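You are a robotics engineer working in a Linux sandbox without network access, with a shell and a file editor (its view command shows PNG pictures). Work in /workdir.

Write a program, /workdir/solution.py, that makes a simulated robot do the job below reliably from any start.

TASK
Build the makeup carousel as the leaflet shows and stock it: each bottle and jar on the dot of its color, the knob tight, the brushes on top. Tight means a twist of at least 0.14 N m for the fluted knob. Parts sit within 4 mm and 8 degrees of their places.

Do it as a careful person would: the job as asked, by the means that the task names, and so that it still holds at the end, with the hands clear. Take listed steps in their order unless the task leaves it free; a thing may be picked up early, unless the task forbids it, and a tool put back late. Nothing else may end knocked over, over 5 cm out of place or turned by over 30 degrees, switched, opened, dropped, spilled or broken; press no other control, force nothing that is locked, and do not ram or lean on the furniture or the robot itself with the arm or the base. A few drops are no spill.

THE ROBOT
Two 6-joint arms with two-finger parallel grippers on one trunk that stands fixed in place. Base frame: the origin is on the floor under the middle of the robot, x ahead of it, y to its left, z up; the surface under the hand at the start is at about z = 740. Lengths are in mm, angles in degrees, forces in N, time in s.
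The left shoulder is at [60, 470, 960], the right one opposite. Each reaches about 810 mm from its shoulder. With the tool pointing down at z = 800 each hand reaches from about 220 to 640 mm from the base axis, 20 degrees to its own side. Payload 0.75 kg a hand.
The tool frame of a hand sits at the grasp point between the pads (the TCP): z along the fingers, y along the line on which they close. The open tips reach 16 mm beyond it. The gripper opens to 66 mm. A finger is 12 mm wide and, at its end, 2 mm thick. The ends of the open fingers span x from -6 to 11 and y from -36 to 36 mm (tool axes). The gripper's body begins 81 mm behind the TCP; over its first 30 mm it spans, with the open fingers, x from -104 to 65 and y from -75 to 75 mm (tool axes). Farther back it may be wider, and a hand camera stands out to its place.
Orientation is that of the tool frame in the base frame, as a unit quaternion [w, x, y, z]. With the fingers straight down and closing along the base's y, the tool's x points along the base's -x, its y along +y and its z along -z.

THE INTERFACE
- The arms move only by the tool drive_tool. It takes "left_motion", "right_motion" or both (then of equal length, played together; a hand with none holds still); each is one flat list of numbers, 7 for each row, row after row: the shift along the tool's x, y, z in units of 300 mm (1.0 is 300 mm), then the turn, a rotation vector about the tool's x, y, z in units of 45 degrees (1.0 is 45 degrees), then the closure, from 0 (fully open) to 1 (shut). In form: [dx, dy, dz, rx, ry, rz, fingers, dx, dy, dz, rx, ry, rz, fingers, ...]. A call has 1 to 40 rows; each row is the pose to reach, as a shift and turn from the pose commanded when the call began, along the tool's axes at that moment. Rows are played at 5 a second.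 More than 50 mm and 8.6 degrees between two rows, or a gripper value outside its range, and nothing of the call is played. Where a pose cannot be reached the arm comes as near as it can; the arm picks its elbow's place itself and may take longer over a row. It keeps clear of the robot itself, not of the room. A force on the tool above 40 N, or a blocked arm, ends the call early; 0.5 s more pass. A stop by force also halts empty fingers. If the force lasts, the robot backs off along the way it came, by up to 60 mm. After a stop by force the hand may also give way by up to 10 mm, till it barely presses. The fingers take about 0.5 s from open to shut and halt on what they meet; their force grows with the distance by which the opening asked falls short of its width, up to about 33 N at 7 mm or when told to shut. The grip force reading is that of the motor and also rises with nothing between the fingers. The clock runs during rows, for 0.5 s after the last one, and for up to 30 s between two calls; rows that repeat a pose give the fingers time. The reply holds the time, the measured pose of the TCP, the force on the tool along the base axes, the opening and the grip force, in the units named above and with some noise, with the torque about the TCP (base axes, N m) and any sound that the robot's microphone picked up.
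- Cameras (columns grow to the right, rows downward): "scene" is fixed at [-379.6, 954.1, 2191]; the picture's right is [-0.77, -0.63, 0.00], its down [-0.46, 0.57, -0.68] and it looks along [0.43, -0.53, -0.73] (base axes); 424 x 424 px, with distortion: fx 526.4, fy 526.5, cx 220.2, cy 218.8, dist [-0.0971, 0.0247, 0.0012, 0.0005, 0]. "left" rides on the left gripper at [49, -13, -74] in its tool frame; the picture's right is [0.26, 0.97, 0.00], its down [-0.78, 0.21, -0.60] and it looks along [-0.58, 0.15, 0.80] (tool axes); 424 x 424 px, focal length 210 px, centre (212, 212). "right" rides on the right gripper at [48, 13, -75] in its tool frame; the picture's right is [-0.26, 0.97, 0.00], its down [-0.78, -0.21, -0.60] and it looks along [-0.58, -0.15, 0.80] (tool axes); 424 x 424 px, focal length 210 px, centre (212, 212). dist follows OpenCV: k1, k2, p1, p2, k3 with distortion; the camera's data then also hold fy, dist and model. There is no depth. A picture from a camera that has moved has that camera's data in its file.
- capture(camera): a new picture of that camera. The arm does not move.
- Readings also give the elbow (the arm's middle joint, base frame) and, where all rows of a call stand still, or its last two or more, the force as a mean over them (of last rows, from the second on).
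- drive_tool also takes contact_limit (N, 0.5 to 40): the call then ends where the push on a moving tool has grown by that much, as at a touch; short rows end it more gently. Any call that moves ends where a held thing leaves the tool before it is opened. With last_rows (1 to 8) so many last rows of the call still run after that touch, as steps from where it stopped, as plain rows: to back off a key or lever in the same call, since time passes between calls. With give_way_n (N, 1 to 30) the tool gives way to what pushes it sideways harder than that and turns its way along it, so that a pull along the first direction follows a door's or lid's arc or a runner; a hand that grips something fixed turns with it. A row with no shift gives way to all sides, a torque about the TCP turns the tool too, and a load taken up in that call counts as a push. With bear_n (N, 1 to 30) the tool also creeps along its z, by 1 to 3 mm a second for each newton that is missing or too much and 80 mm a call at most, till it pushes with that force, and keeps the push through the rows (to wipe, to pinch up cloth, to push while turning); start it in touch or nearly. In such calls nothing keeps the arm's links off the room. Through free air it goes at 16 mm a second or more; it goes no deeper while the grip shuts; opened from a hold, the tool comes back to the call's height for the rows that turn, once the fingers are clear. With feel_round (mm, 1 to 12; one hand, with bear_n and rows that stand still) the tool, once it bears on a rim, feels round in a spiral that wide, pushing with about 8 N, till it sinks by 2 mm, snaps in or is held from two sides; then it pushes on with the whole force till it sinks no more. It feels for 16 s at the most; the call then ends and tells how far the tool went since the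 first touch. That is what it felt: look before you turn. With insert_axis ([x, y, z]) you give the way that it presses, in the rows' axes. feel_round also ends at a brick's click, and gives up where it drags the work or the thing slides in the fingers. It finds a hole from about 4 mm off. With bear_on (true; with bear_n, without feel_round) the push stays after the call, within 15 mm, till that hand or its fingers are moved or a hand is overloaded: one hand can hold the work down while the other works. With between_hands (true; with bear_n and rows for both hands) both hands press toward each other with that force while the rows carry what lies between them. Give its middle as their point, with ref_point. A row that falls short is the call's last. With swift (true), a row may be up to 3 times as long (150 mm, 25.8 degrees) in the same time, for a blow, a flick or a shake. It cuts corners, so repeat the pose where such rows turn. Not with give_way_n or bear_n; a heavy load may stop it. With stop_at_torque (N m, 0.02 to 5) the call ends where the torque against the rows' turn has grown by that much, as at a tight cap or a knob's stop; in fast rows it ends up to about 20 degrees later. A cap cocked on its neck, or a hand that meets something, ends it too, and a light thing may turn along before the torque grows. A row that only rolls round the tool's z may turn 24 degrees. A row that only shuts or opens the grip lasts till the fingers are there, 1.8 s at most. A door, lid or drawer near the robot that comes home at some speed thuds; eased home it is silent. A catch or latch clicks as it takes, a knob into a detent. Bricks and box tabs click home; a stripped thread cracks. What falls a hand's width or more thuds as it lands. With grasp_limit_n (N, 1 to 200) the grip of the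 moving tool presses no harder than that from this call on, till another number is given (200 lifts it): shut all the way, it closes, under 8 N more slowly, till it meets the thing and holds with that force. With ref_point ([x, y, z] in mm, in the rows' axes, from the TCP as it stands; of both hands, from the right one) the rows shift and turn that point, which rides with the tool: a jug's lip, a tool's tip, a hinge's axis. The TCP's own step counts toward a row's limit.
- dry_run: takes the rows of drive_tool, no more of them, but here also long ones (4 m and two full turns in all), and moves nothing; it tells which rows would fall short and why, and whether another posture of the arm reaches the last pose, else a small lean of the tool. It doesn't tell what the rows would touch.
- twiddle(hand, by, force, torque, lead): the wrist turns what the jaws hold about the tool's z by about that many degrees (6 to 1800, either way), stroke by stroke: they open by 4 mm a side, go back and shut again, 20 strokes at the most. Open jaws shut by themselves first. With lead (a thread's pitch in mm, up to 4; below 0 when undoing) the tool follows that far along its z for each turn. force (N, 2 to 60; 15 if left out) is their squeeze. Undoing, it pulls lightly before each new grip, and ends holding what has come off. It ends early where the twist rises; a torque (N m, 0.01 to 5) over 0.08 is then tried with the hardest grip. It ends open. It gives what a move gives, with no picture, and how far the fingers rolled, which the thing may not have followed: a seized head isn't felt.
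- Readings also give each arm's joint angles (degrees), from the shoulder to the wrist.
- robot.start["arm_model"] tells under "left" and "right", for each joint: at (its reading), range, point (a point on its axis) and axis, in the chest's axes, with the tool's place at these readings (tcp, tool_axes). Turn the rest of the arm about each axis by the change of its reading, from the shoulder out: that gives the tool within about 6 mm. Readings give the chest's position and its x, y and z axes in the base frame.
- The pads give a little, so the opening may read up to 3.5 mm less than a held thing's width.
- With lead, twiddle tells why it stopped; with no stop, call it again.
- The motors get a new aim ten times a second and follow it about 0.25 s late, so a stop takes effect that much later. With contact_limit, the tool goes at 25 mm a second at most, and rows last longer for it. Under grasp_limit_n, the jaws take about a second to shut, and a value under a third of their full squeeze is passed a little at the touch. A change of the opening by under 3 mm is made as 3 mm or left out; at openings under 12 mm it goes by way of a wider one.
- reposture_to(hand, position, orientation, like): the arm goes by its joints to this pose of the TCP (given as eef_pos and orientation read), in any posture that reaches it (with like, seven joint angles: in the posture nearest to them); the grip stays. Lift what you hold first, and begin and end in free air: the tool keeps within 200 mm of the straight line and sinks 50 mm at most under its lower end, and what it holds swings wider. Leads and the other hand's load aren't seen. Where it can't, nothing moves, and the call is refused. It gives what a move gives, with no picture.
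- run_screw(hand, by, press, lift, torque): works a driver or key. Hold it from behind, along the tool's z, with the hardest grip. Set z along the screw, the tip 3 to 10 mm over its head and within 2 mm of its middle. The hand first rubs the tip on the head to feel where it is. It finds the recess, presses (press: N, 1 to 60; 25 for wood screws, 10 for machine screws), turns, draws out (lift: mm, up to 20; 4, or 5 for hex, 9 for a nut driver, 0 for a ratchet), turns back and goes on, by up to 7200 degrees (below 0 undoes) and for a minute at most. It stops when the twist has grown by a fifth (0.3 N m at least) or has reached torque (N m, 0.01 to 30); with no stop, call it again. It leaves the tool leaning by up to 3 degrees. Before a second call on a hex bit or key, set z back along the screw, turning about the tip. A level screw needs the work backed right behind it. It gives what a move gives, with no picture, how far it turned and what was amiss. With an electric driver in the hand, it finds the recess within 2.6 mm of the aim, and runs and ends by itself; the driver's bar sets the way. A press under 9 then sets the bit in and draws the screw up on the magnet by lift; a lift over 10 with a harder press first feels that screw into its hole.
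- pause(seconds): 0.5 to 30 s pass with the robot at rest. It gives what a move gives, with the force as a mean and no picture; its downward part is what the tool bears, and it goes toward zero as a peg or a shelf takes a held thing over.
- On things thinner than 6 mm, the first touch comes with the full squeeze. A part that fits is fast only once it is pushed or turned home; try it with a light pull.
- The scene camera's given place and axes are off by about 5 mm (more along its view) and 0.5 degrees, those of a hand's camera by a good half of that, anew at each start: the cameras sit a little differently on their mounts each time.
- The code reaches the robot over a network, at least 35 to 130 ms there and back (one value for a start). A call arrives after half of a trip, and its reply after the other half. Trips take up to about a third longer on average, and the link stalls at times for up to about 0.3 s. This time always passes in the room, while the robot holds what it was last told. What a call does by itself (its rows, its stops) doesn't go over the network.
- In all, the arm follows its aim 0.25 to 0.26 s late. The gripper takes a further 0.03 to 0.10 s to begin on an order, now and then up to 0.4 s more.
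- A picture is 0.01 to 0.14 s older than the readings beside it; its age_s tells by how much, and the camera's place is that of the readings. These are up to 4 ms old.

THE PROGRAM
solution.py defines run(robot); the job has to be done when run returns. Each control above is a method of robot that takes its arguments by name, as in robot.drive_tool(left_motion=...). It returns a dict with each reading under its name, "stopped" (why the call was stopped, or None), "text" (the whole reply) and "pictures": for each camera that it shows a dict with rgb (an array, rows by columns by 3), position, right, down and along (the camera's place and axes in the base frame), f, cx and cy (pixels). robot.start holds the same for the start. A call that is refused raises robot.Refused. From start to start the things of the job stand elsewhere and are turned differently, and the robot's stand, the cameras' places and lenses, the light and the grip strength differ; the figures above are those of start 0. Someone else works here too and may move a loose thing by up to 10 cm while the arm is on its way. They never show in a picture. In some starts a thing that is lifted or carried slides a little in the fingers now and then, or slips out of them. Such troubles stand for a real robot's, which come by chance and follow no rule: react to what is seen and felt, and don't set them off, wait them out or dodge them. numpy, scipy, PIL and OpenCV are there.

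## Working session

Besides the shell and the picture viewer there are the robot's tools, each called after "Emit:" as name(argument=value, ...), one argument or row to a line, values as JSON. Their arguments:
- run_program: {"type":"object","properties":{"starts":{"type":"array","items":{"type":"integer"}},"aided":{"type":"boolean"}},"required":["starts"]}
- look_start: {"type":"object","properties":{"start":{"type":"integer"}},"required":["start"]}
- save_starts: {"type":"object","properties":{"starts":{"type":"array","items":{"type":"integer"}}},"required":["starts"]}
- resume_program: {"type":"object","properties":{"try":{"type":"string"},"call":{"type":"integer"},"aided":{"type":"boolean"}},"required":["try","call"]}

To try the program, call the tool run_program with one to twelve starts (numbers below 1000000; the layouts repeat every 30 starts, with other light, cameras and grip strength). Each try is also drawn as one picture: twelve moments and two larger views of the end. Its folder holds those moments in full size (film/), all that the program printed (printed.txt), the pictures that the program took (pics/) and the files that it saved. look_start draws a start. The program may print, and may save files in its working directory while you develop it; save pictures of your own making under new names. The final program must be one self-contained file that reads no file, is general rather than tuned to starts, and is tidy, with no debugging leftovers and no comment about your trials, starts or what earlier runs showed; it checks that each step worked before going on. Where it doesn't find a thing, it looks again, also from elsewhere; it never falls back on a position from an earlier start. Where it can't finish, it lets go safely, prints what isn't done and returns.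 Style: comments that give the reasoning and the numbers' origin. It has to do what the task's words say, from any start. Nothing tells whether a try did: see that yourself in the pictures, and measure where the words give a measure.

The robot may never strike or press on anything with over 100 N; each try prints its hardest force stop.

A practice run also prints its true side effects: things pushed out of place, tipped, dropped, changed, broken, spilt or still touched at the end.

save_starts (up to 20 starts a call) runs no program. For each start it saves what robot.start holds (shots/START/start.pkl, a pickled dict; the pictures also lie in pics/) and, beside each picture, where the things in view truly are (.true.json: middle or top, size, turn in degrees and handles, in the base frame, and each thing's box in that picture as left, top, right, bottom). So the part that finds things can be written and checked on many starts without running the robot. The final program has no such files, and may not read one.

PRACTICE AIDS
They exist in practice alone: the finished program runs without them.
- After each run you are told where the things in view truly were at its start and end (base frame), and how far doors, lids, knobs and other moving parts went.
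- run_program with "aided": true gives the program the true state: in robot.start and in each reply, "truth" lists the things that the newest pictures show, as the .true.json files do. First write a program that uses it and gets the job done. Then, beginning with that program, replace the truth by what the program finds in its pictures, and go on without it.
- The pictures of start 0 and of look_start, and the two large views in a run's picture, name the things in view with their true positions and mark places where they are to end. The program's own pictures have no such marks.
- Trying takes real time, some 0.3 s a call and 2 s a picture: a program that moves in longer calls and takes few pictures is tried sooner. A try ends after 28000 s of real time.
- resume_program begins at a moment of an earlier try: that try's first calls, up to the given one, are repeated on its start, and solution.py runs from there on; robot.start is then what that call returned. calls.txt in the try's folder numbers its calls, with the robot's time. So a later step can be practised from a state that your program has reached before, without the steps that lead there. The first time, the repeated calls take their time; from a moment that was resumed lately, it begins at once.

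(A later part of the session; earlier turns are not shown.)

```bash
cd /workdir; cat src/h_find.py src/i_world.py
```

```text
# ------------------------------------------------------------------------ finding things

# Where the pads go on a part, how wide it is there, and the turns at which they lie flat on it
# (a period as for parts). The fingertips reach 9 mm lower than these points. With the tool's best
# tilt, its camera sees past the part's top to its foot.
Grip = collections.namedtuple("Grip", "points width period tilt", defaults=[0])


class Kind:
    """A sort of part. It looks the same after a turn by its period; 0 means that it is round.
    Its mass (kg) is what an arm has to bear, and its lead the point that enters its seat first."""

    def __init__(self, name, shape, radius, height, period=0, grip=None, mass=0.05, proxy=None, lead=(0, 0, 0)):
        self.name, self.shape, self.radius, self.height, self.period = name, shape, radius, height, period
        self.grip, self.mass, self.lead = grip, mass, lead
        self.proxy = proxy or shape   # what its colours are looked for with
        self.doubt = 12 if proxy else 4   # px by which the colours alone may misplace it

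    def balls(self):
        """Points all over it, as balls without a radius."""
        points = self.shape.edges(np.array([1e4, 0, 0]))[:, :3]
        low = points * (1, 1, 0)
        points = np.vstack([points, low, low * 0.5])
        _, first = np.unique(np.rint(points / (4 + self.radius / 7)), axis=0, return_index=True)
        return np.c_[points[first], np.zeros(len(first))]

    def width(self, grasp):
        """How wide it is between the pads of a tool that has this pose in its frame."""
        pads = carry(grasp, [PAD + (x, 0, z) for x in (-4, 0, 4) for z in (-4, 0, 4)])
        return 2e4 * self.shape.cast(pads, carry(grasp, (0, 1e4, 0)))[1].max()

    @functools.cache
    def pattern(self, slant):
        """Points on the part and on the table round it, with their paints and weights, for an eye
        that lies toward +x, slant degrees from straight above. They hold for any turn of the part."""
        R = turn(1, slant)
        middle = UP * self.height / 2
        eye = middle + R[:, 2] * 420
        half = 1.25 * np.hypot(self.radius, self.height / 2 * R[0, 2]) + 8
        u, v = np.meshgrid(*[np.linspace(-half, half, 41)] * 2)
        rays = middle + np.outer(u, R[:, 0]) + np.outer(v, R[:, 1]) - eye
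        ground = eye - rays * (eye[2] / rays[:, 2:])
        names = np.array([str(paint) for paint, _, _ in self.proxy.solids] + ["ground"])
        casts = [self.proxy.cast(ground @ turn(2, yaw), eye @ turn(2, yaw)) for yaw in (0, 30, 60, 90)]
        seen = np.array([names[which] for which, _ in casts])
        paints = np.where((seen == seen[0]).all(0), seen[0], "None")
        away = cv2.distanceTransform((seen == "ground").all(0).reshape(u.shape).astype(np.uint8), cv2.DIST_L2, 3)
        away = away.ravel() * half / 20
        paints[(paints == "ground") & ((away < 3) | (away > 8 + half / 20))] = "None"
        points = ground + casts[0][1][:, None] * (eye - ground)
        groups = {p: np.flatnonzero(paints == p) for p in sorted(set(paints) - {"None"})}
        shares = {p: np.sqrt(len(i)) for p, i in groups.items() if p != "ground"}
        shares["ground"] = 0.4 * sum(shares.values())
        pattern = []
        for paint, i in groups.items():
            share = shares[paint] / sum(shares.values())
            i = i[np.random.RandomState(0).permutation(len(i))[:int(4 + 60 * share)]]
            pattern.append((paint, points[i], share))
        return pattern

    def colour_score(self, picture, spots, thinning=1):
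        """For each spot on the table: how much the picture looks as if the part stood there
        (0 to 1), and how much that view counts."""
        camera = picture.camera
        back = inverse(camera)
        feet = np.c_[spots, np.full(len(spots), TABLE_Z)]
        to_eye = camera[:3, 3] - feet - UP * self.height / 2
        distance = np.linalg.norm(to_eye, axis=1)
        slants = 10 * np.rint(np.degrees(np.arccos(to_eye[:, 2] / distance)) / 10).astype(int)
        middles = carry(back, feet + UP * self.height / 2)
        in_view = (middles[:, 2] > 30) & (np.abs(middles[:, :2]).max(1) < middles[:, 2] + self.radius)
        score, cover = np.zeros((2, len(spots)))
        for slant in np.unique(slants[in_view & (slants <= 60)]):
            i = np.flatnonzero(in_view & (slants == slant))
            toward = unit(to_eye[i] * (1, 1, 0))
            axes = np.stack([toward, np.cross(UP, toward), toward * 0 + UP], 1) @ camera[:3, :3]
            for paint, points, share in self.pattern(int(slant)):
                pixels = picture.project(carry(back, feet[i])[:, None] + points[::thinning] @ axes)
                shown = picture.shows(pixels)
                u, v = np.moveaxis(np.rint(pixels).astype(int) * shown[..., None], -1, 0)
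                # A geometric mean over the paints, so that each of them has to be there.
                alike = ((likeness(picture.tints[v, u], paint) * shown).sum(1) + 0.03) / (shown.sum(1) + 0.1)
                score[i] += share * np.log(np.maximum(alike, 0.01))
                cover[i] += share * shown.mean(1)
        return np.exp(score) * (cover > 0), np.clip(2 * cover - 1, 0, 1) * np.minimum(350 / distance, 1.5) ** 2

    def likely_spots(self, pictures, taken=(), count=1, last=(0, 0)):
        """The spots on the table, clear of the (spot, radius) that are taken, where the pictures
        together best show the part: (score, spot). Its last known spot is looked at first."""
        def agreement(spots, thinning):
            scores, weights = np.moveaxis([self.colour_score(p, spots, thinning) for p in pictures], 1, 0)
            return (scores * weights).sum(0) / (weights.sum(0) + 0.03 * len(pictures))

        def grid(middle, half, step):
            x, y = np.meshgrid(*(m + np.arange(-(h // step), h // step + 1) * step for m, h in zip(middle, half)))
            return np.c_[x.ravel(), y.ravel()]

        step = 4 + self.radius // 4
        spots = grid((455, 0), (305, 700), step)   # all that the arms reach of the table
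        for at, radius in taken:
            spots = spots[np.linalg.norm(spots - at, axis=1) > self.radius + radius - 6]
        rough, found = agreement(spots, 4), []
        seeds = [last] if np.linalg.norm(spots - last, axis=1).min() < step else []
        for _ in range(count):
            seeds.append(spots[rough.argmax()])
            rough[np.linalg.norm(spots - seeds[-1], axis=1) < 2 * self.radius] = -1
        for spot in seeds:
            for _ in range(3):   # uphill, until the best spot is no longer at the grid's border
                near = grid(spot, (step, step), step / 5)
                scores = agreement(near, 1)
                spot, moved = near[scores.argmax()], np.abs(near[scores.argmax()] - spot).max()
                if moved < 0.7 * step:
                    break
            if all(norm(spot - other) > step / 4 for _, other in found):
                found.append((scores.max(), spot))
        return sorted(found, key=lambda offer: -offer[0])


def lump(paint, radius, z0, z1):
    s = Shape()
    s.solid(paint, prism(polygon(radius), z0, z1))
    return s


def rack_proxy():
    s = lump("pink", 40, 30, 80)
    s.solid(None, prism(rectangle(104, 116), 0, 20))
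    return s


FOOT = Kind("foot", foot_shape(), 75, 52, 0, Grip([(0, 0, 38)], 16, 0), 0.0)   # it is never lifted
RING = Kind("glide ring", ring_shape(), 28, 12, 0, Grip([(0, 0, 10.5)], 56, 0))
TURNTABLE = Kind("turntable", turntable_shape(), 113, 38, 360, Grip([(0, 0, 19)], 24, 90), 0.35)
JARS = [Kind(p + " jar", jar_shape(p), 20.5, 40.7, 0, Grip([(0, 0, 29)], 40.8, 0)) for p in ("yellow", "teal")]
LACQUERS = [Kind(p + " lacquer", lacquer_shape(p), 15, 74, 0, Grip([(0, 0, 56)], 16.2, 0)) for p in ("purple", "red")]
PERFUME = Kind("perfume", bottle_shape("blue", 45, 23.4, 56, "gold", 79), 26, 79, 180, Grip([(0, 0, 71)], 19, 0))
FOUNDATIONS = [Kind(p + " foundation", bottle_shape(p, 27.3, 27.3, 59.4, "black", 83), 20, 83, 90,
                    Grip([(0, 0, 75)], 19, 0)) for p in ("tan", "brown")]
COLUMN = Kind("column", column_shape(), 24, 122, 90, Grip([(0, 0, 82)], 46, 90), 0.1)
DIVIDER = Kind("divider", divider_shape(), 44, 100, 360,
               Grip([(-16, 0, 80), (-20, 0, 88), (-30, 0, 92), (-34, 0, 96)], 4, 180, 13), lead=(-44, 0, 0))
DECK = Kind("deck", deck_shape(), 70, 20, 90, Grip([(*at, 17.5) for at in CUPS], 30, 0), 0.12)
KNOB = Kind("knob", knob_shape(), 14.8, 37, 0, Grip([(0, 0, 26)], 29.6, 0))
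BRUSH = Kind("brush", brush_shape(), 17.3, 70, 0, Grip([(0, 0, 57)], 34.8, 0, 15))
RACK = Kind("rack", rack_shape(RACK_SLOTS), 70, 104, 180, proxy=rack_proxy())
EMPTY_RACK = Kind("rack", rack_shape(), 78, 20, 360, proxy=lump("rack", 52, 0, 20))
TWINS = [JARS, LACQUERS, FOUNDATIONS]   # pairs that differ by their paint alone
# In the order of the search: a thing that has the colours of another comes after it.
KIT = [TURNTABLE, FOOT, DECK, RACK, PERFUME, *LACQUERS, *JARS, *FOUNDATIONS[::-1], *[BRUSH] * 4, RING, COLUMN, KNOB]


def by_paint(kinds, pair, tints):
    """A pair of things or dots that have these tints, put in the order of two kinds."""
    paints = np.subtract(*(PAINTS[kind.name.split()[0]] for kind in kinds))
    # 1 if the tints differ just as the paints do, -1 if the other way round.
    sign = np.subtract(*tints) @ paints / (paints @ paints)
    if abs(sign) < 0.3:
        raise Trouble("the colours of the %s and the %s look alike" % tuple(kind.name for kind in kinds))
    return pair if sign > 0 else pair[::-1]


QUARTERS = [upright(0, 0, 0, yaw) for yaw in range(0, 360, 90)]


def toppled(kind, paint, middles, height, rolls=(0,), slope=0):
    """How a part lies once it has fallen over. It is looked for by the paint that it has round a
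    point, one of middles mm up its axis, which is then height mm above the table. Returns a kind
    that stands for this patch of paint, and the part's poses in that kind's frame."""
    patch = Kind(kind.name, kind.shape, height, 2 * height, proxy=lump(paint, 0.9 * height, 0, 1.8 * height))
    rests = [quarter @ pose(UP * height, turn(1, 90 - slope) @ turn(2, roll)) @ pose(-UP * middle)
             for quarter, roll, middle in itertools.product(QUARTERS, rolls, middles)]
    return patch, rests + [pose(UP * kind.height, turn(1, 180))] * (kind in SQUAT)


SQUAT = [*JARS, KNOB]   # these can also come to stand on their heads
TOPPLED = {PERFUME: [toppled(PERFUME, "blue", [28], 11.7, [90]), toppled(PERFUME, "blue", [28], 22.5)],
           COLUMN: [toppled(COLUMN, "white", [36, 66], 22.5, [0, 34, 56])],
           KNOB: [toppled(KNOB, "gold", [24], 14.5), toppled(KNOB, "gold", [24], 15.2, slope=16.7)],
           BRUSH: [toppled(BRUSH, "bristle", [58], 16.6, slope=5)],
           **{kind: [toppled(kind, kind.name.split()[0], [middle], height)] for kinds, middle, height in
              ((JARS, 16, 20), (LACQUERS, 19, 15), (FOUNDATIONS, 30, 13.7)) for kind in kinds}}
# How far up its axis a toppled part can be held, if its usual grip is out of reach.
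BELLY = {PERFUME: 28, COLUMN: 45, KNOB: 10, BRUSH: 20,
         **dict.fromkeys(JARS + LACQUERS, 18), **dict.fromkeys(FOUNDATIONS, 25)}


# ----------------------------------------------------------------------------- the survey

LANDMARKS = [FOOT, TURNTABLE, DECK, PERFUME, *LACQUERS, FOUNDATIONS[0]]   # the easiest to find by colour


def finger_sighting(pictures, gap):
    """Where the camera sits on its mount. The fingers are all that stays sharp in a mean picture."""
    first = pictures[0]
    mean = Picture(dict(first.data, rgb=np.mean([p.data["rgb"] for p in pictures], 0)), first.calibration, first.q)
    fit = mean.fit(fingers_shape(gap), inverse(camera_mount(first.calibration.side)),
                   firmness(Calibration.SPREAD[12:]), reaches=(24, 16, 10, 6, 4, 3, 2, 1.5, 1.5))
    if fit.match < 0.7:
        raise Trouble("a hand camera does not show its fingers where they should be")
    return Sighting(first.calibration, first.q, None, fit)


def colour_sightings(pictures):
    """Rough bearings of the landmarks, picture by picture, for a first calibration."""
    sightings, places = [], {}
    for kind in LANDMARKS:
        found = [(*kind.likely_spots([p])[0], p) for p in pictures]
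        scores, spots = np.array([f[0] for f in found]), np.array([f[1] for f in found])
        # Uncalibrated views of one thing lie up to some 60 mm apart.
        friends = (np.linalg.norm(spots[:, None] - spots, axis=2) < 60) & (scores > 0.5)
        group = np.flatnonzero(friends[(friends @ scores ** 4).argmax()])
        if len(group) < 2:
            continue
        places[kind] = upright(*spots[group].mean(0), TABLE_Z)
        for i in group:
            p = found[i][2]
            T = inverse(p.camera) @ upright(*spots[i], TABLE_Z)
            ray = unit(inverse(T)[:3, 3])
            info = np.zeros((6, 6))
            info[:3, :3] = (np.eye(3) - 0.99 * np.outer(ray, ray)) / 4.0 ** 2
            sightings.append(Sighting(p.calibration, p.q, kind, Fit(T, info, 1.0, 1.0)))
    return sightings, places


# ------------------------------------------------------------------------- the world model

class Thing:
    """A part and where it is: on the table, on another thing, or in a hand (its parent)."""

    def __init__(self, kind, T, parent=None):
        self.kind = kind
        self.seat = None   # where it has been built in
        self.home = None   # for a part that cannot stand by itself: where it can be put back
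        self.lean = np.eye(4)   # how it leans there, off the pose T in which the fingers will have it
        self.origin = None   # where on the table it was last taken from
        self.tried = []    # the tool's poses in which it could not be taken
        self.put(T, parent)

    def put(self, T, parent=None):
        self.parent = parent
        self.local = T if parent is None else inverse(parent.T) @ T

    @contextlib.contextmanager
    def supposed(self, T):
        """For planning ahead: meanwhile it is taken to be at T."""
        before = self.parent, self.local
        self.put(T)
        yield
        self.parent, self.local = before

    def slide(self, T):
        """Moves it toward a pose as far as it goes by sliding and turning on what it rests on."""
        level = unturned(self.T)
        d = offset(self.T @ level, T @ level)
        self.put(shifted(spun(self.T, d[5]), (*d[:2], 0)), self.parent)

    @property
    def name(self):
        return self.kind.name

    @property
    def T(self):
        return self.local if self.parent is None else self.parent.T @ self.local

    @property
    def spot(self):
        return self.T[:2, 3]

    @property
    def lies(self):
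        return lean_of(self.T) > 45

    @property
    def inverted(self):
        return lean_of(self.T) > 135

    @property
    def ball(self):
        """The middle and the radius of a ball that holds it."""
        return carry(self.T, UP * self.kind.height / 2), np.hypot(self.kind.radius, self.kind.height / 2)

    @property
    def disc(self):
        """The middle and the radius of the patch of table that it takes up."""
        middle, radius = self.ball
        return middle[:2], radius if self.lies else self.kind.radius

    def depth(self, T):
        """How far the fingertips of a tool at T reach below its top."""
        return carry(self.T, self.kind.balls[:, :3])[:, 2].max() - carry(T, PAD)[2] + 9


class Seat(collections.namedtuple("Seat", "host local period entry guide play chamfer",
                                  defaults=(0, 0.0, None, 1.3, 6.5))):
    """A place where a part is to go: its pose on a host (None for the table), after what turn the
    part fits again (0: any), how far above the seat it first touches, the thing to aim by, from
    how far aside the part still finds its way in, and how deep it may sink on a miss."""

    @property
    def T(self):
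        return self.local if self.host is None else self.host.T @ self.local

    @property
    def inside(self):
        """Below this height, the part is past the chamfers."""
        return self.entry - min(self.chamfer, self.entry / 2)

    def turned(self, degrees):
        return self._replace(local=self.local @ upright(0, 0, 0, degrees))


class Table:
    """Where the table top is bare, as two pictures at least show, and where something tall stands."""
    CELL = 5.0
    CORNER = np.array([100.0, -850.0])

    def __init__(self, pictures, things):
        cells = np.moveaxis(np.mgrid[:170, :340], 0, -1) * self.CELL + self.CORNER
        votes = np.zeros(cells.shape[:2], int)
        for p in pictures:
            points = carry(inverse(p.camera), np.insert(cells, 2, TABLE_Z, axis=-1))
            pixels = p.project(points)
            shown = p.shows(pixels) & (points[..., 2] > 50)
            u, v = np.moveaxis(np.rint(pixels).astype(int) * shown[..., None], -1, 0)
            votes += shown & (likeness(p.tints[v, u], "table") > 0.5)
        known = np.any([np.linalg.norm(cells - t.spot, axis=-1) < t.kind.radius + 12 for t in things], 0)
        speck = np.ones((3, 3), np.uint8)
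        other = cv2.morphologyEx((~known & (votes < 2)).astype(np.uint8), cv2.MORPH_OPEN, speck)
        # Toward the robot the table just ends. Elsewhere the leaflet or a wall stands in the way.
        tall = (~known & (votes < 1) & ((cells[..., 0] > 480) | (cells[..., 1] < -560))).astype(np.uint8)
        tall = cv2.morphologyEx(tall, cv2.MORPH_OPEN, np.ones((7, 7), np.uint8))
        self.bare, self.open = (cv2.distanceTransform(1 - m, cv2.DIST_L2, 5) * self.CELL for m in (other, tall))

    def read(self, layer, points):
        i = np.clip(np.rint((points[..., :2] - self.CORNER) / self.CELL).astype(int), 0, np.array(layer.shape) - 1)
        return layer[i[..., 0], i[..., 1]]

    def room(self, spots):
        """How far the table reaches round each spot."""
        return self.read(self.bare, spots)

    def distance(self, points):
        """How far points are from the walls and the leaflet, which is 270 mm high."""
        apart = self.read(self.open, points)
        return np.where(points[:, 1] < -560, apart, np.maximum(apart, points[:, 2] - 1020))


def room_to_stand(balls):
    """How far balls are from the robot's plate, and from the wide foot and the tower of each arm.
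    The sizes are those at which dry_run finds the way barred."""
    x, y, z, radius = balls.T
    off_axis = np.hypot(x - 60, np.abs(y) - 470)
    parts = ((x - 172, z - 835), (off_axis - 109, z - 895), (off_axis - 76, z - 1020))
    return (np.max(parts, 1) - radius).min()


class World:
    """All that is known of the things on the table."""

    def __init__(self):
        self.things = []
        self.table = None

    def loose(self):
        return [t for t in self.things if t.parent is None]

    def clearance(self, balls, apart=(), enough=30.0):
        """The least distance between balls and anything but the table top and the things apart."""
        least = min(enough, room_to_stand(balls), (self.table.distance(balls[:, :3]) - balls[:, 3]).min())
        for thing in self.things:
            if thing not in apart:
                middle, radius = thing.ball
                near = balls[np.linalg.norm(balls[:, :3] - middle, axis=1) - balls[:, 3] < radius + least]
                if len(near):
                    gaps = thing.kind.shape.distance(carry(inverse(thing.T @ thing.lean), near[:, :3])) - near[:, 3]
                    least = min(least, gaps.min())
        return least

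    def one(self, kind):
        return self.all(kind)[0]

    def all(self, kind):
        return [t for t in self.things if t.kind is kind]

    def riders(self, thing):
        return [t for t in self.things if t.parent is thing]

    def shape(self, thing):
        """What a thing is looked for by. The rack is mostly hidden by its dividers, so they count
        too. So does the turntable's column, which is much nearer to a camera above."""
        if thing.kind is EMPTY_RACK:
            return rack_shape([t.local @ t.lean for t in self.riders(thing)])
        if any(t.kind is COLUMN and t.seat for t in self.riders(thing)):
            return thing.kind.shape.joined(COLUMN.shape, FLOOR)
        return thing.kind.shape

    def in_the_way(self, thing, camera):
        """The shapes, with their poses in the camera's frame, that may hide some of a thing."""
        def cone(t):
            middle, radius = t.ball
            ray = middle - camera[:3, 3]
            return unit(ray), np.arcsin(min(1.0, radius / norm(ray)))

        (way, width), back = cone(thing), inverse(camera)
        return [(t.kind.shape, back @ t.T) for t in self.things
                if t is not thing and not (t.parent is thing and thing.kind is EMPTY_RACK)
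                and np.arccos(np.clip(cone(t)[0] @ way, -1, 1)) < cone(t)[1] + width]

    def best_views(self, thing, pictures):
        weights = [thing.kind.colour_score(p, thing.spot[None], 2)[1][0] for p in pictures]
        return [pictures[i] for i in np.argsort(weights)[::-1] if weights[i] > 0.1]

    def find_turn(self, thing, pictures, turns, span, pivot=None):
        """Gives a thing the one of some turns at which its edges best agree with the pictures."""
        poses = [spun(thing.T, by, pivot) for by in turns]
        if pictures and len(poses) > 1:
            shape = self.shape(thing)
            scores = [[score for score, _ in p.search(shape, inverse(p.camera) @ poses, span)] for p in pictures]
            thing.put(poses[np.sum(scores, 0).argmax()], thing.parent)

    def find_rest(self, divider, pictures, rests):
        """Gives a divider the one of some rests that the pictures show. Returns whether they show any."""
        poses, scores = [divider.home.T @ rest @ lean for rest, lean in rests], 0
        for p in pictures:
            results = p.search(DIVIDER.shape, inverse(p.camera) @ poses, 1, self.in_the_way(divider, p.camera))
            scores += np.array([score for score, _ in results]) / len(pictures)
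        scores[0] *= 1.1   # in doubt, it stands as it should
        if scores.max() < 7.5:   # of 12 at the most; its neighbours' edges alone give up to 7
            return False
        rest, divider.lean = rests[scores.argmax()]
        divider.put(divider.home.T @ rest, divider.parent)
        return True

    def sight(self, thing, picture, span, spreads=(6, 6, 6, 2, 2, 5)):
        """Fits a thing to a picture, up to span pixels from where it is expected. The spreads of
        its pose hold in the base's axes."""
        shape, others = self.shape(thing), self.in_the_way(thing, picture.camera)
        expected = inverse(picture.camera) @ thing.T
        (_, start), = picture.search(shape, [expected], span, others)
        return picture.fit(shape, expected, firmness(spreads, unturned(thing.T)), others, start=start)

    def sight_among(self, thing, picture, poses, span, prior):
        """The best fit of a thing near any of many poses."""
        shape, others = self.shape(thing), self.in_the_way(thing, picture.camera)
        poses = inverse(picture.camera) @ poses
        results = picture.search(shape, poses, span, others)
        best = np.argsort([-score for score, _ in results])[:6]
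        return max((picture.fit(shape, poses[i], prior, others, start=results[i][1]) for i in best), key=evidence)

    def locate(self, thing, pictures, least=0.2, lost=False):
        """Puts a thing where the pictures best show one on the table, if they do so with the least
        merit. Returns whether they do. One that is lost may also have toppled."""
        kind, before, offers = thing.kind, thing.T, []
        others = [t for t in self.things if thing not in (t, t.parent)]
        taken = [(t.disc[0], t.kind.radius) for t in others if t.T[2, 3] < TABLE_Z + 30]
        if lost:   # a gold cap must not pass for the knob, nor the leaflet for the column
            pictures = [p.without(others) for p in pictures]
        ways = [(kind, [np.eye(4)])] + TOPPLED.get(kind, []) * lost + [(RACK, QUARTERS)] * (kind is EMPTY_RACK)
        for finder, rests in ways:
            turns = np.arange(0, max(kind.period, 1) if finder is kind else 90, min(6, 300 / kind.radius))
            spots = [(score, spot) for score, spot in finder.likely_spots(pictures, taken, 5, before[:2, 3])
                     if not lost or self.table.room(spot) > 12]
            for (score, spot), rest in itertools.product(spots, rests):
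                if score > max(0.25, 0.6 * spots[0][0]):
                    thing.put(upright(*spot, TABLE_Z) @ rest)
                    views = self.best_views(thing, pictures)[:3]
                    self.find_turn(thing, views[:2], turns, finder.doubt, (*spot, 0))
                    fits = [self.sight(thing, p, finder.doubt) for p in views]
                    merit = score * np.mean([fit.match for fit in fits] or [0]) ** 2
                    if merit < least:
                        continue
                    if lost:
                        thing.slide(views[0].camera @ fits[0].T)
                    if lost and kind in TOPPLED:
                        # Its edges alone hardly tell one end from the other. Its silhouette and its
                        # paints do, and that it cannot lie within a neighbour.
                        merit *= np.mean([p.patch_match(kind, f.T) ** 2 * p.paint_match(kind, f.T)
                                          for p, f in zip(views, fits)])
                        merit *= np.clip(1.3 + self.clearance(moved_balls(thing.T, kind.balls), [thing]) / 10, 0.1, 1)
                    offers.append((merit, thing.T))
        thing.put(max(offers, key=lambda offer: offer[0], default=(0, before))[1])
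        return bool(offers)

    def search(self, kinds, pictures):
        """Starts anew, with a thing of each kind that the pictures show. Returns the kinds that they don't."""
        earlier, self.things, missing = {t.kind: t.T for t in self.things}, [], []
        for kind in kinds:
            thing = Thing(kind, earlier.get(kind, np.eye(4)))
            if self.locate(thing, pictures):
                self.things.append(thing)
            else:
                missing.append(kind)
        return missing

    def colour_at(self, thing, points, pictures, solid=-1):
        """The tint at some points that lie on a thing, or within one of its solids."""
        seen = []
        for p in pictures:
            T = inverse(p.camera) @ thing.T
            pixels = p.project(carry(T, points))
            shown = p.shows(pixels) & (carry(T, points)[:, 2] > 30)
            shown &= thing.kind.shape.cast(points, inverse(T)[:3, 3], -0.4)[0] == solid
            for shape, where in self.in_the_way(thing, p.camera):
                shown &= shape.cast(carry(inverse(where) @ T, points), inverse(where)[:3, 3], -0.4)[0] < 0
            u, v = np.rint(pixels[shown]).astype(int).T
            seen += list(p.tints[v, u])
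        if not seen:
            raise Trouble("a colour of the %s is not to be seen" % thing.name)
        return np.median(seen, 0)

    def dot_colour(self, at, pictures):
        return self.colour_at(self.one(TURNTABLE), np.c_[polygon(6, at), np.full(24, FLOOR + 0.5)], pictures)

    def body_colour(self, thing, pictures):
        heights = np.linspace(0.2, 0.6, 4) * thing.kind.height
        points = np.vstack([np.c_[polygon(0.55 * thing.kind.radius), np.full(24, z)] for z in heights])
        return self.colour_at(thing, points, self.best_views(thing, pictures), 0)

    def tell_twins_apart(self, pictures):
        """Taken alone, a tan bottle in the shade is like a brown one in the light. Their difference is surer."""
        for kinds in TWINS:
            twins = [self.one(kind) for kind in kinds]
            for kind, thing in zip(kinds, by_paint(kinds, twins, [self.body_colour(t, pictures) for t in twins])):
                thing.kind = kind

    def refine(self, pictures, own_fingers):
        """Fits the calibrations and the places of the things to the edges in all pictures."""
        views = {t: self.best_views(t, pictures) for t in self.things}
        for rough in (True, False):
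            sightings = [Sighting(p.calibration, p.q, t, self.sight(t, p, t.kind.doubt if rough else 1))
                         for t in views for p in views[t]]
            places = {t: t.T for t in self.things}
            adjust(own_fingers + [s for s in sightings if s.fit.match > 0.55], places)
            for thing, T in places.items():
                thing.put(upright(*T[:2, 3], TABLE_Z, yaw_of(T)))

    def unpack_rack(self):
        """From now on, the dividers are things of their own."""
        rack = self.one(RACK)
        rack.kind = EMPTY_RACK
        for slot in RACK_SLOTS:
            self.things.append(Thing(DIVIDER, rack.T @ slot, rack))
            self.things[-1].home = Seat(rack, slot, 360, 16, rack)
```

```bash
cd /workdir; cat src/j_plan.py
```

```text
# ------------------------------------------------------------------------------- planning

TRAVEL_Z = TABLE_Z + 145   # over the tallest loose thing, wherever someone may have put it
BRACE_GAP = 18
TILTS = (0, 10, 20, 28, 36, 44, 50, 53, 56, -12, -24)
TOPPLED_TILTS = (40, 50, 60, 75, 90, 105, 120, 135, 145)   # from the part's axis, like TILTS

# A way to move a thing: the arm, the tool's pose in the thing's frame, how wide the thing is
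# there, and how far the fingers open to take it.
Plan = collections.namedtuple("Plan", "cost arm grasp width opening")


def leaning(position, yaw, tilt):
    """A tool that points down, and tilt degrees toward yaw. Its camera is on the opposite side."""
    return pose(position, turn(2, yaw) @ turn(1, -tilt) @ POINTING_DOWN)


def facing(point, yaw, tilt, distance):
    """A leaning tool whose camera sees a point from some distance, a little short of the fingertips."""
    return leaning(point, yaw, tilt) @ pose(np.array([0.33, 0, -0.94]) * distance + (-48, 0, 75))


def turns(period):
    return range(0, 360, period or 15)


def moved_balls(T, balls):
    return np.c_[carry(T, balls[:, :3]), balls[:, 3]]


def room_between(these, those):
    """The least distance between two sets of balls, in space or in a plane."""
    return (np.linalg.norm(these[:, None, :-1] - those[:, :-1], axis=-1) - these[:, -1:] - those[:, -1]).min()


def within_reach(side, T):
    """The pose T, drawn toward the shoulder as far as the arm needs."""
    wrist = T[:3, 3] - T[:3, 2] * HAND - SHOULDER[side]
    excess = norm(wrist[:2]) - np.sqrt(max(590 ** 2 - wrist[2] ** 2, 0))
    return shifted(T, -max(excess, 0) * unit(wrist * (1, 1, 0)))


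class Planner:
    """Chooses grasps and ways that the arms can reach and that touch nothing."""

    def __init__(self, world, arms):
        self.world, self.arms = world, arms
        self.keep_clear = []   # discs (spot, radius) on which nothing is to be parked

    def nearer_arm(self, spot):
        return min(self.arms, key=lambda arm: norm(spot - SHOULDER[arm.side][:2]))

    def clearance(self, arm, q, gap, apart=(), load=None):
        """The room round an arm in a posture, and round its load (kind, pose in the tool's frame).
        apart lists the things and arms that don't count."""
        balls = arm.balls(q, gap)
        # The fingertips may come close to the table top; the rest of the hand may not.
        body = balls[balls[:, 3] > 0]
        least = min((body[:, 2] - body[:, 3]).min() - TABLE_Z, balls[:, 2].min() - TABLE_Z + 10)
        # The robot keeps clear of itself by its readings, not by where the hand truly is.
        least = min(least, room_to_stand(moved_balls(chain(arm.side, q)[0], hand_balls(arm.side, round(gap)))))
        if load:
            balls = np.vstack([balls, moved_balls(arm.calibration.tool(q) @ load[1], load[0].balls)])
        for other in self.arms:
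            if other is not arm and other not in apart:
                least = min(least, room_between(balls, other.balls(other.q, other.gap)) - 10)
        return min(least, self.world.clearance(balls, apart))

    def posture_cost(self, arm, T, lift, mass):
        """How awkward it is for an arm to come straight down to T from lift mm above."""
        if lean_of(T) < 118 or abs(T[2, 1]) > 0.5:   # the hand, or one of its fingers, would lie too low
            return np.inf
        postures = [arm.calibration.reading_for(raised(T, by)) for by in (0, lift)]
        cost = sum(strain(q) for q in postures) + (T[2, 1] / 0.25) ** 2
        return cost if cost < np.inf and gravity_load(arm.side, postures[0], mass)[1] < SHOULDER_LIMIT else np.inf

    def crowding(self, arm, T, gap, apart, least=2.5):
        """How close the hand comes to other things on its way down to T, as a cost."""
        room = min(self.clearance(arm, arm.reading_for(raised(T, by)), gap, [*apart, *self.arms]) for by in (3, 18, 35))
        return np.inf if room < least else 3 * max(0, 1 - room / 14) ** 2

    def lift_over(self, seat):
        return max(TRAVEL_Z - seat.T[2, 3], seat.entry + 25, 35)

    def grasps(self, arm, thing, seat):
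        """The tool's poses, in a standing thing's frame, in which an arm might hold it: (cost, pose, width)."""
        grip = thing.kind.grip
        tilts = [tilt for tilt in TILTS if tilt >= grip.tilt - 24 or seat.host is None]
        for point, yaw, tilt in itertools.product(grip.points, turns(grip.period), tilts):
            if not grip.period:   # one of the turns is to point straight away from the shoulder
                yaw += heading(carry(thing.T, point)[:2] - SHOULDER[arm.side][:2]) - yaw_of(thing.T)
            # A tool that leans backward hides the seat from its camera. A deep grip is the safer.
            cost = (max(tilt, 0) / 40) ** 2 + (min(tilt - grip.tilt * bool(seat.host), 0) / 18) ** 2 + 2 * (tilt > 45)
            cost += 0.1 * (point[2] - grip.points[0][2])
            # At the very end of the reach, the fingers' last millimetres have to do.
            yield cost, leaning(point, yaw, tilt) @ pose(-PAD - UP * 4 * (tilt > 45)), grip.width

    def toppled_grasps(self, arm, thing):
        """The same for a thing that has fallen over. A tool that slants toward its foot can then also
        hold it upright. Where it is round, the tool may lean sideways, with a shallower grip."""
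        kind, down = thing.kind, heading(-thing.T[2, :2])
        for cost, z, period in ((0, kind.grip.points[0][2], kind.grip.period), (0.5, BELLY[kind], kind.period)):
            sideways = range(0, 360, 20) if thing.inverted else (0,) if period else (0, -20, 20)
            for aside, tilt, way in itertools.product(sideways, TOPPLED_TILTS, (1, -1)):
                grasp = leaning((0, 0, z), down + aside + 90 - 90 * way, tilt * way)
                grasp = grasp @ pose(-PAD - UP * 3 * bool(aside or thing.inverted))
                if lean_of(thing.T @ grasp) > 118:
                    width = kind.width(grasp) if cost else kind.grip.width
                    hand = moved_balls(grasp, hand_balls(arm.side, round(width) + 3))
                    if (kind.shape.distance(hand[:, :3]) - hand[:, 3]).min() > 0:
                        yield cost, grasp, width

    def plan(self, thing, seat, lift=None):
        """The cheapest way to take a thing to a seat, or None. With lift, it only rises so far."""
        options, known, mass = [], {}, thing.kind.mass
        spare = 13 if thing.kind is DIVIDER else 16 if thing.lies else 22

        def cached(function, arm, T, *more):
            key = (function, arm, *np.round(T[:3].ravel(), 2), more[0])
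            if key not in known:
                known[key] = function(arm, T, *more)
            return known[key]

        for arm in self.arms:
            for cost, grasp, width in self.toppled_grasps(arm, thing) if thing.lies else self.grasps(arm, thing, seat):
                T = thing.T @ grasp
                cost += sum(3 * np.exp(-(norm(offset(T, tried)) / 22) ** 2) for tried in thing.tried)
                cost += self.posture_cost(arm, T, lift or max(TRAVEL_Z - thing.T[2, 3], 35), mass)
                if thing.kind is FOOT:   # it is best pushed with a pad, not dragged by their friction
                    cost += 1.5 - 1.5 * abs(T[:2, 1] @ unit(seat.T[:2, 3] - thing.spot))
                if cost < np.inf:
                    for end in (seat.turned(by).T @ grasp for by in turns(seat.period)):
                        total = cost + 1.5 * cached(self.posture_cost, arm, end, lift or self.lift_over(seat), mass)
                        if total < np.inf:
                            options.append((Plan(total, arm, grasp, width, min(OPEN, width + spare)), T, end))
        best = None
        for plan, T, end in sorted(options, key=lambda option: option[0].cost):
            if best and plan.cost >= best.cost:
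                break
            cost = plan.cost + cached(self.crowding, plan.arm, T, plan.opening, [thing])
            if cost < (best.cost if best else np.inf):
                cost += cached(self.crowding, plan.arm, end, plan.width + 9, [thing])
                if cost < (best.cost if best else np.inf):
                    best = plan._replace(cost=cost)
        return best

    def best_turn(self, arm, seat, lift=None):
        """The seat, turned so that the arm best brings what it holds there; None if it can't."""
        thing, offers = arm.held, []
        for by in turns(seat.period):
            turned = seat.turned(by)
            T = turned.T @ inverse(thing.local)
            cost = 1.5 * self.posture_cost(arm, T, lift or self.lift_over(seat), arm.mass)
            if cost < np.inf:   # the grip's own error may use up the plan's margin
                offers.append((cost + self.crowding(arm, T, arm.width + 9, [thing], least=0), turned))
        cost, turned = min(offers, key=lambda offer: offer[0], default=(np.inf, None))
        return turned if cost < np.inf else None

    def viewpoint(self, arm, point, distance, turned):
        """A pose from which an arm's camera sees a point from above, some distance away. The hand
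        is turned by about so many degrees from pointing away from its shoulder."""
        outward, offers = heading(point[:2] - SHOULDER[arm.side][:2]), []
        for yaw, tilt, farther in itertools.product(range(-180, 180, 30), (-20, -5, 10, 25), (0, 50)):
            T = facing(point, yaw, tilt, distance + farther)
            T = raised(T, max(0, TRAVEL_Z + 20 - T[2, 3]))
            cost = (wrap(yaw - turned - outward) / 60) ** 2 + (tilt / 30) ** 2 + farther / 25
            offers.append((cost + strain(arm.calibration.reading_for(T)), T))
        for cost, T in sorted(offers, key=lambda offer: offer[0]):
            if cost < np.inf and self.clearance(arm, arm.reading_for(T), OPEN, self.arms) > 15:
                return T
        return within_reach(arm.side, leaning((*point[:2], TRAVEL_Z + 110), outward, 30))

    def lookout(self, helper, arm, seat):
        """A pose from which a helper sees the face of the divider that an arm holds over a seat, all
        the way down, or None."""
        swept = np.vstack([arm.balls(arm.reading_for(raised(arm.T, -by)), arm.gap) for by in (0, 60, 120)])
        point, offers = carry(seat.T, (-10, 0, 105)), []
        for yaw, tilt, distance in itertools.product(turns(0), (20, 35, 50), (230, 280, 330)):
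            T, edge_on = facing(point, yaw, tilt, distance), np.cos(np.radians(yaw - yaw_of(seat.T))) ** 2
            if edge_on < 0.7:
                cost = 3 * edge_on + ((tilt - 35) / 20) ** 2 + distance / 80
                offers.append((cost + strain(helper.calibration.reading_for(T)), T))
        for cost, T in sorted(offers, key=lambda offer: offer[0]):
            if cost < np.inf:
                q = helper.reading_for(T)
                if self.clearance(helper, q, OPEN) > 25 and room_between(helper.balls(q, OPEN), swept) > 35:
                    return T
        return None

    def brace(self, arm):
        """How an arm can pinch the outer end of a divider, clear of a hand that turns the knob:
        the divider and the tool's pose in its frame."""
        def profile(balls):
            return np.c_[np.linalg.norm(balls[:, :2], axis=1), balls[:, 2:]]

        on_knob = raised(self.world.one(DECK).T, DECK_FLOOR + 29) @ leaning((0, 0, 0), 0, 0) @ pose(-PAD)
        swept, offers = hand_balls(arm.side, 40), []
        for divider, tilt in itertools.product(self.world.all(DIVIDER), range(10, 55, 5)):
            grasp = leaning((36, 0, 42), 0, -tilt) @ pose(-PAD)
            postures = [arm.calibration.reading_for(divider.T @ grasp @ pose((0, 0, -back))) for back in (0, 35, 70)]
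            cost = sum(strain(q) for q in postures)
            if cost < np.inf:
                room = min(self.clearance(arm, q, BRACE_GAP, [divider, *self.arms]) for q in postures)
                balls = moved_balls(inverse(on_knob), arm.balls(postures[0], BRACE_GAP))
                spare = room_between(profile(balls), profile(swept))
                if room > 3 and spare > 8:
                    offers.append((cost + 10 / room + 30 / spare, divider, grasp))
        if not offers:
            raise Trouble("the %s hand cannot hold the carousel" % arm.side)
        return min(offers, key=lambda offer: offer[0])[1:]

    def route(self, arm, goal):
        """Readings that take an arm, with what it holds, up, over everything and down to a pose."""
        load = arm.held and (arm.held.kind, arm.held.local)
        lowest = hand_balls(arm.side, round(arm.gap))
        lowest = np.vstack([lowest, moved_balls(load[1], load[0].balls)]) if load else lowest

        def room(q):
            return self.clearance(arm, q, arm.gap, [arm.held], load)

        def over(T, height):
            balls = moved_balls(T, lowest)
            return within_reach(arm.side, raised(T, max(0, height - (balls[:, 2] - balls[:, 3]).min())))

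        offers = []
        for height, inward in itertools.product(TRAVEL_Z + np.array([0, 30, 60, 95, 130]), (0, 60, 120)):
            a, b = over(arm.T, height), over(goal, height)
            across = swing(arm.reading_for(a), arm.reading_for(b))
            if inward:   # a swing bulges away from the shoulder; this draws its middle in
                middle = arm.calibration.tool((across[0] + across[-1]) / 2)
                drawn = shifted(middle, inward * unit((SHOULDER[arm.side] - middle[:3, 3]) * (1, 1, 0)))
                drawn = arm.calibration.reading_for(drawn)
                if strain(drawn) == np.inf:
                    continue
                bend = np.sin(np.pi * eased(len(across)))
                across = list(across + np.outer(bend, drawn - (across[0] + across[-1]) / 2))
            readings = across
            if norm(offset(arm.T, a)) > 4:
                readings = arm.straight(arm.T, a, 30) + readings
            if norm(offset(b, goal)) > 0.1:
                readings = readings + arm.straight(b, goal, 30)
            between = [(p + q) / 2 for p, q in zip(across, across[1:])]
            offers.append((min(room(q) for q in across + between), readings))
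            if offers[-1][0] > 14:
                break
        least, readings = max(offers, key=lambda offer: offer[0])
        if least < 4:
            raise Trouble("no free way for the %s arm" % arm.side)
        return readings

    def parking(self, thing, mover, taker, avoid=(), lying=False):
        """Seats on the bare table, the best first, that one arm reaches and another reaches with ease."""
        spots = np.mgrid[220:660:15.0, -640:640:15.0].reshape(2, -1).T
        discs = [t.disc for t in self.world.loose() if t is not thing] + [*self.keep_clear, *avoid]
        room = np.min([np.linalg.norm(spots - at, axis=1) - radius for at, radius in discs], 0)
        room = np.minimum(room, self.world.table.room(spots) + 15) - max(thing.kind.radius, lying * thing.ball[1] - 22)
        spots, room = spots[room > 28], room[room > 28]
        costs = np.maximum(0, 1 - room / 70) * 3 + np.linalg.norm(spots - thing.spot, axis=1) / 400
        # Next to a wall, the hand has no room to turn. Next to the robot, it cannot slant toward a lying thing.
        costs += np.maximum(0, 1 - self.world.table.read(self.world.table.open, spots) / 170) * 10
        costs += lying * np.maximum(0, 295 - spots[:, 0]) / 10
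        for arm, far in ((mover, 620), (taker, 530)):
            reach = np.linalg.norm(spots - SHOULDER[arm.side][:2], axis=1)
            costs += (np.maximum(0, reach - far) ** 2 + np.maximum(0, 280 - reach) ** 2) / 45 ** 2
        seats = []
        for spot in spots[np.argsort(costs)]:
            if all(norm(spot - seat.T[:2, 3]) > 40 for seat in seats) and len(seats) < 10:
                seats.append(Seat(None, upright(*spot, TABLE_Z)))
        return seats

    def stowage(self, thing, seat=None, avoid=()):
        """A plan and a parking place, off the discs to avoid, where a thing then stands; or None.
        With a seat, an arm has to be able to take it on from there to that."""
        mover = self.nearer_arm(thing.spot)
        for taker in self.arms[::-1] if seat else [mover]:
            for parking in self.parking(thing, mover, taker, avoid):
                plan = self.plan(thing, parking)
                with thing.supposed(parking.T):
                    if plan and (not seat or self.plan(thing, seat)):
                        return plan, parking
        return None

    def relaying(self, thing):
        """Like stowage, for a toppled thing that cannot be stood up from where it is: it is laid
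        on its side in the open, with its foot pointing away from an arm or across that arm's way."""
        mover, flat = self.nearer_arm(thing.spot), thing.T
        if thing.inverted:
            flat = raised(TOPPLED[thing.kind][0][1][0], TABLE_Z)
        middle = carry(flat, UP * thing.kind.height / 2) * (1, 1, 0)
        for parking, across in itertools.product(self.parking(thing, mover, mover, lying=True), (90, -90, 180)):
            at = parking.T[:3, 3] * (1, 1, 0)
            across += heading(at - SHOULDER[mover.side]) - heading(flat[:2, 2])
            parking = Seat(None, shifted(spun(flat, across, middle), at - middle), 360 * bool(thing.kind.period))
            plan = self.plan(thing, parking)
            with thing.supposed(parking.T):
                if plan and self.stowage(thing):
                    return plan, parking
        return None

    def site(self):
        """Where to build: a spot that both arms reach well and that few things have to leave.
        Returns it and these things, and keeps the foot's way there clear from now on."""
        foot, offers = self.world.one(FOOT), []
        for spot in [foot.spot, *np.mgrid[310:480:10.0, -160:100:10.0].reshape(2, -1).T]:
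            left, right = (norm(spot - SHOULDER[side][:2]) for side in ("left", "right"))
            # The right arm sets most parts and needs to point straight down over the middle.
            cost = (max(0, right - 520) / 22) ** 2 + (max(0, left - 580) / 35) ** 2
            if spot[0] < 310 or right > 545 or cost > 25 or self.world.table.room(spot) < FOOT.radius - 5:
                continue
            lane = np.linspace(foot.spot, spot, 12)
            blockers = []
            for t in self.world.loose():
                beside_lane = np.linalg.norm(lane - t.spot, axis=1).min() - t.kind.radius - FOOT.radius
                beside_rim = norm(spot - t.spot) - t.kind.radius - TURNTABLE.radius
                # The ring and the turntable are gone by the time the carousel is wide. The knob
                # and the brushes are taken from beside it when it is tall.
                needed = -np.inf if t.kind in (RING, TURNTABLE) else 45 if t.kind in (KNOB, BRUSH) else 22
                if t is not foot and (beside_lane < 8 + t.kind.height / 8 or beside_rim < needed):
                    blockers.append(t)
                    cost += {EMPTY_RACK: np.inf, TURNTABLE: 6, DECK: 3}.get(t.kind, 1)
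            discs = [(at, FOOT.radius) for at in lane] + [(spot, TURNTABLE.radius + 25)]
            offers.append((cost + norm(spot - foot.spot) / 300, spot, discs, blockers))
        cost, *choice = min(offers, key=lambda offer: offer[0], default=(np.inf,))
        if cost == np.inf:
            raise Trouble("no room for the carousel within reach of both arms")
        spot, self.keep_clear, blockers = choice
        return spot, blockers
```

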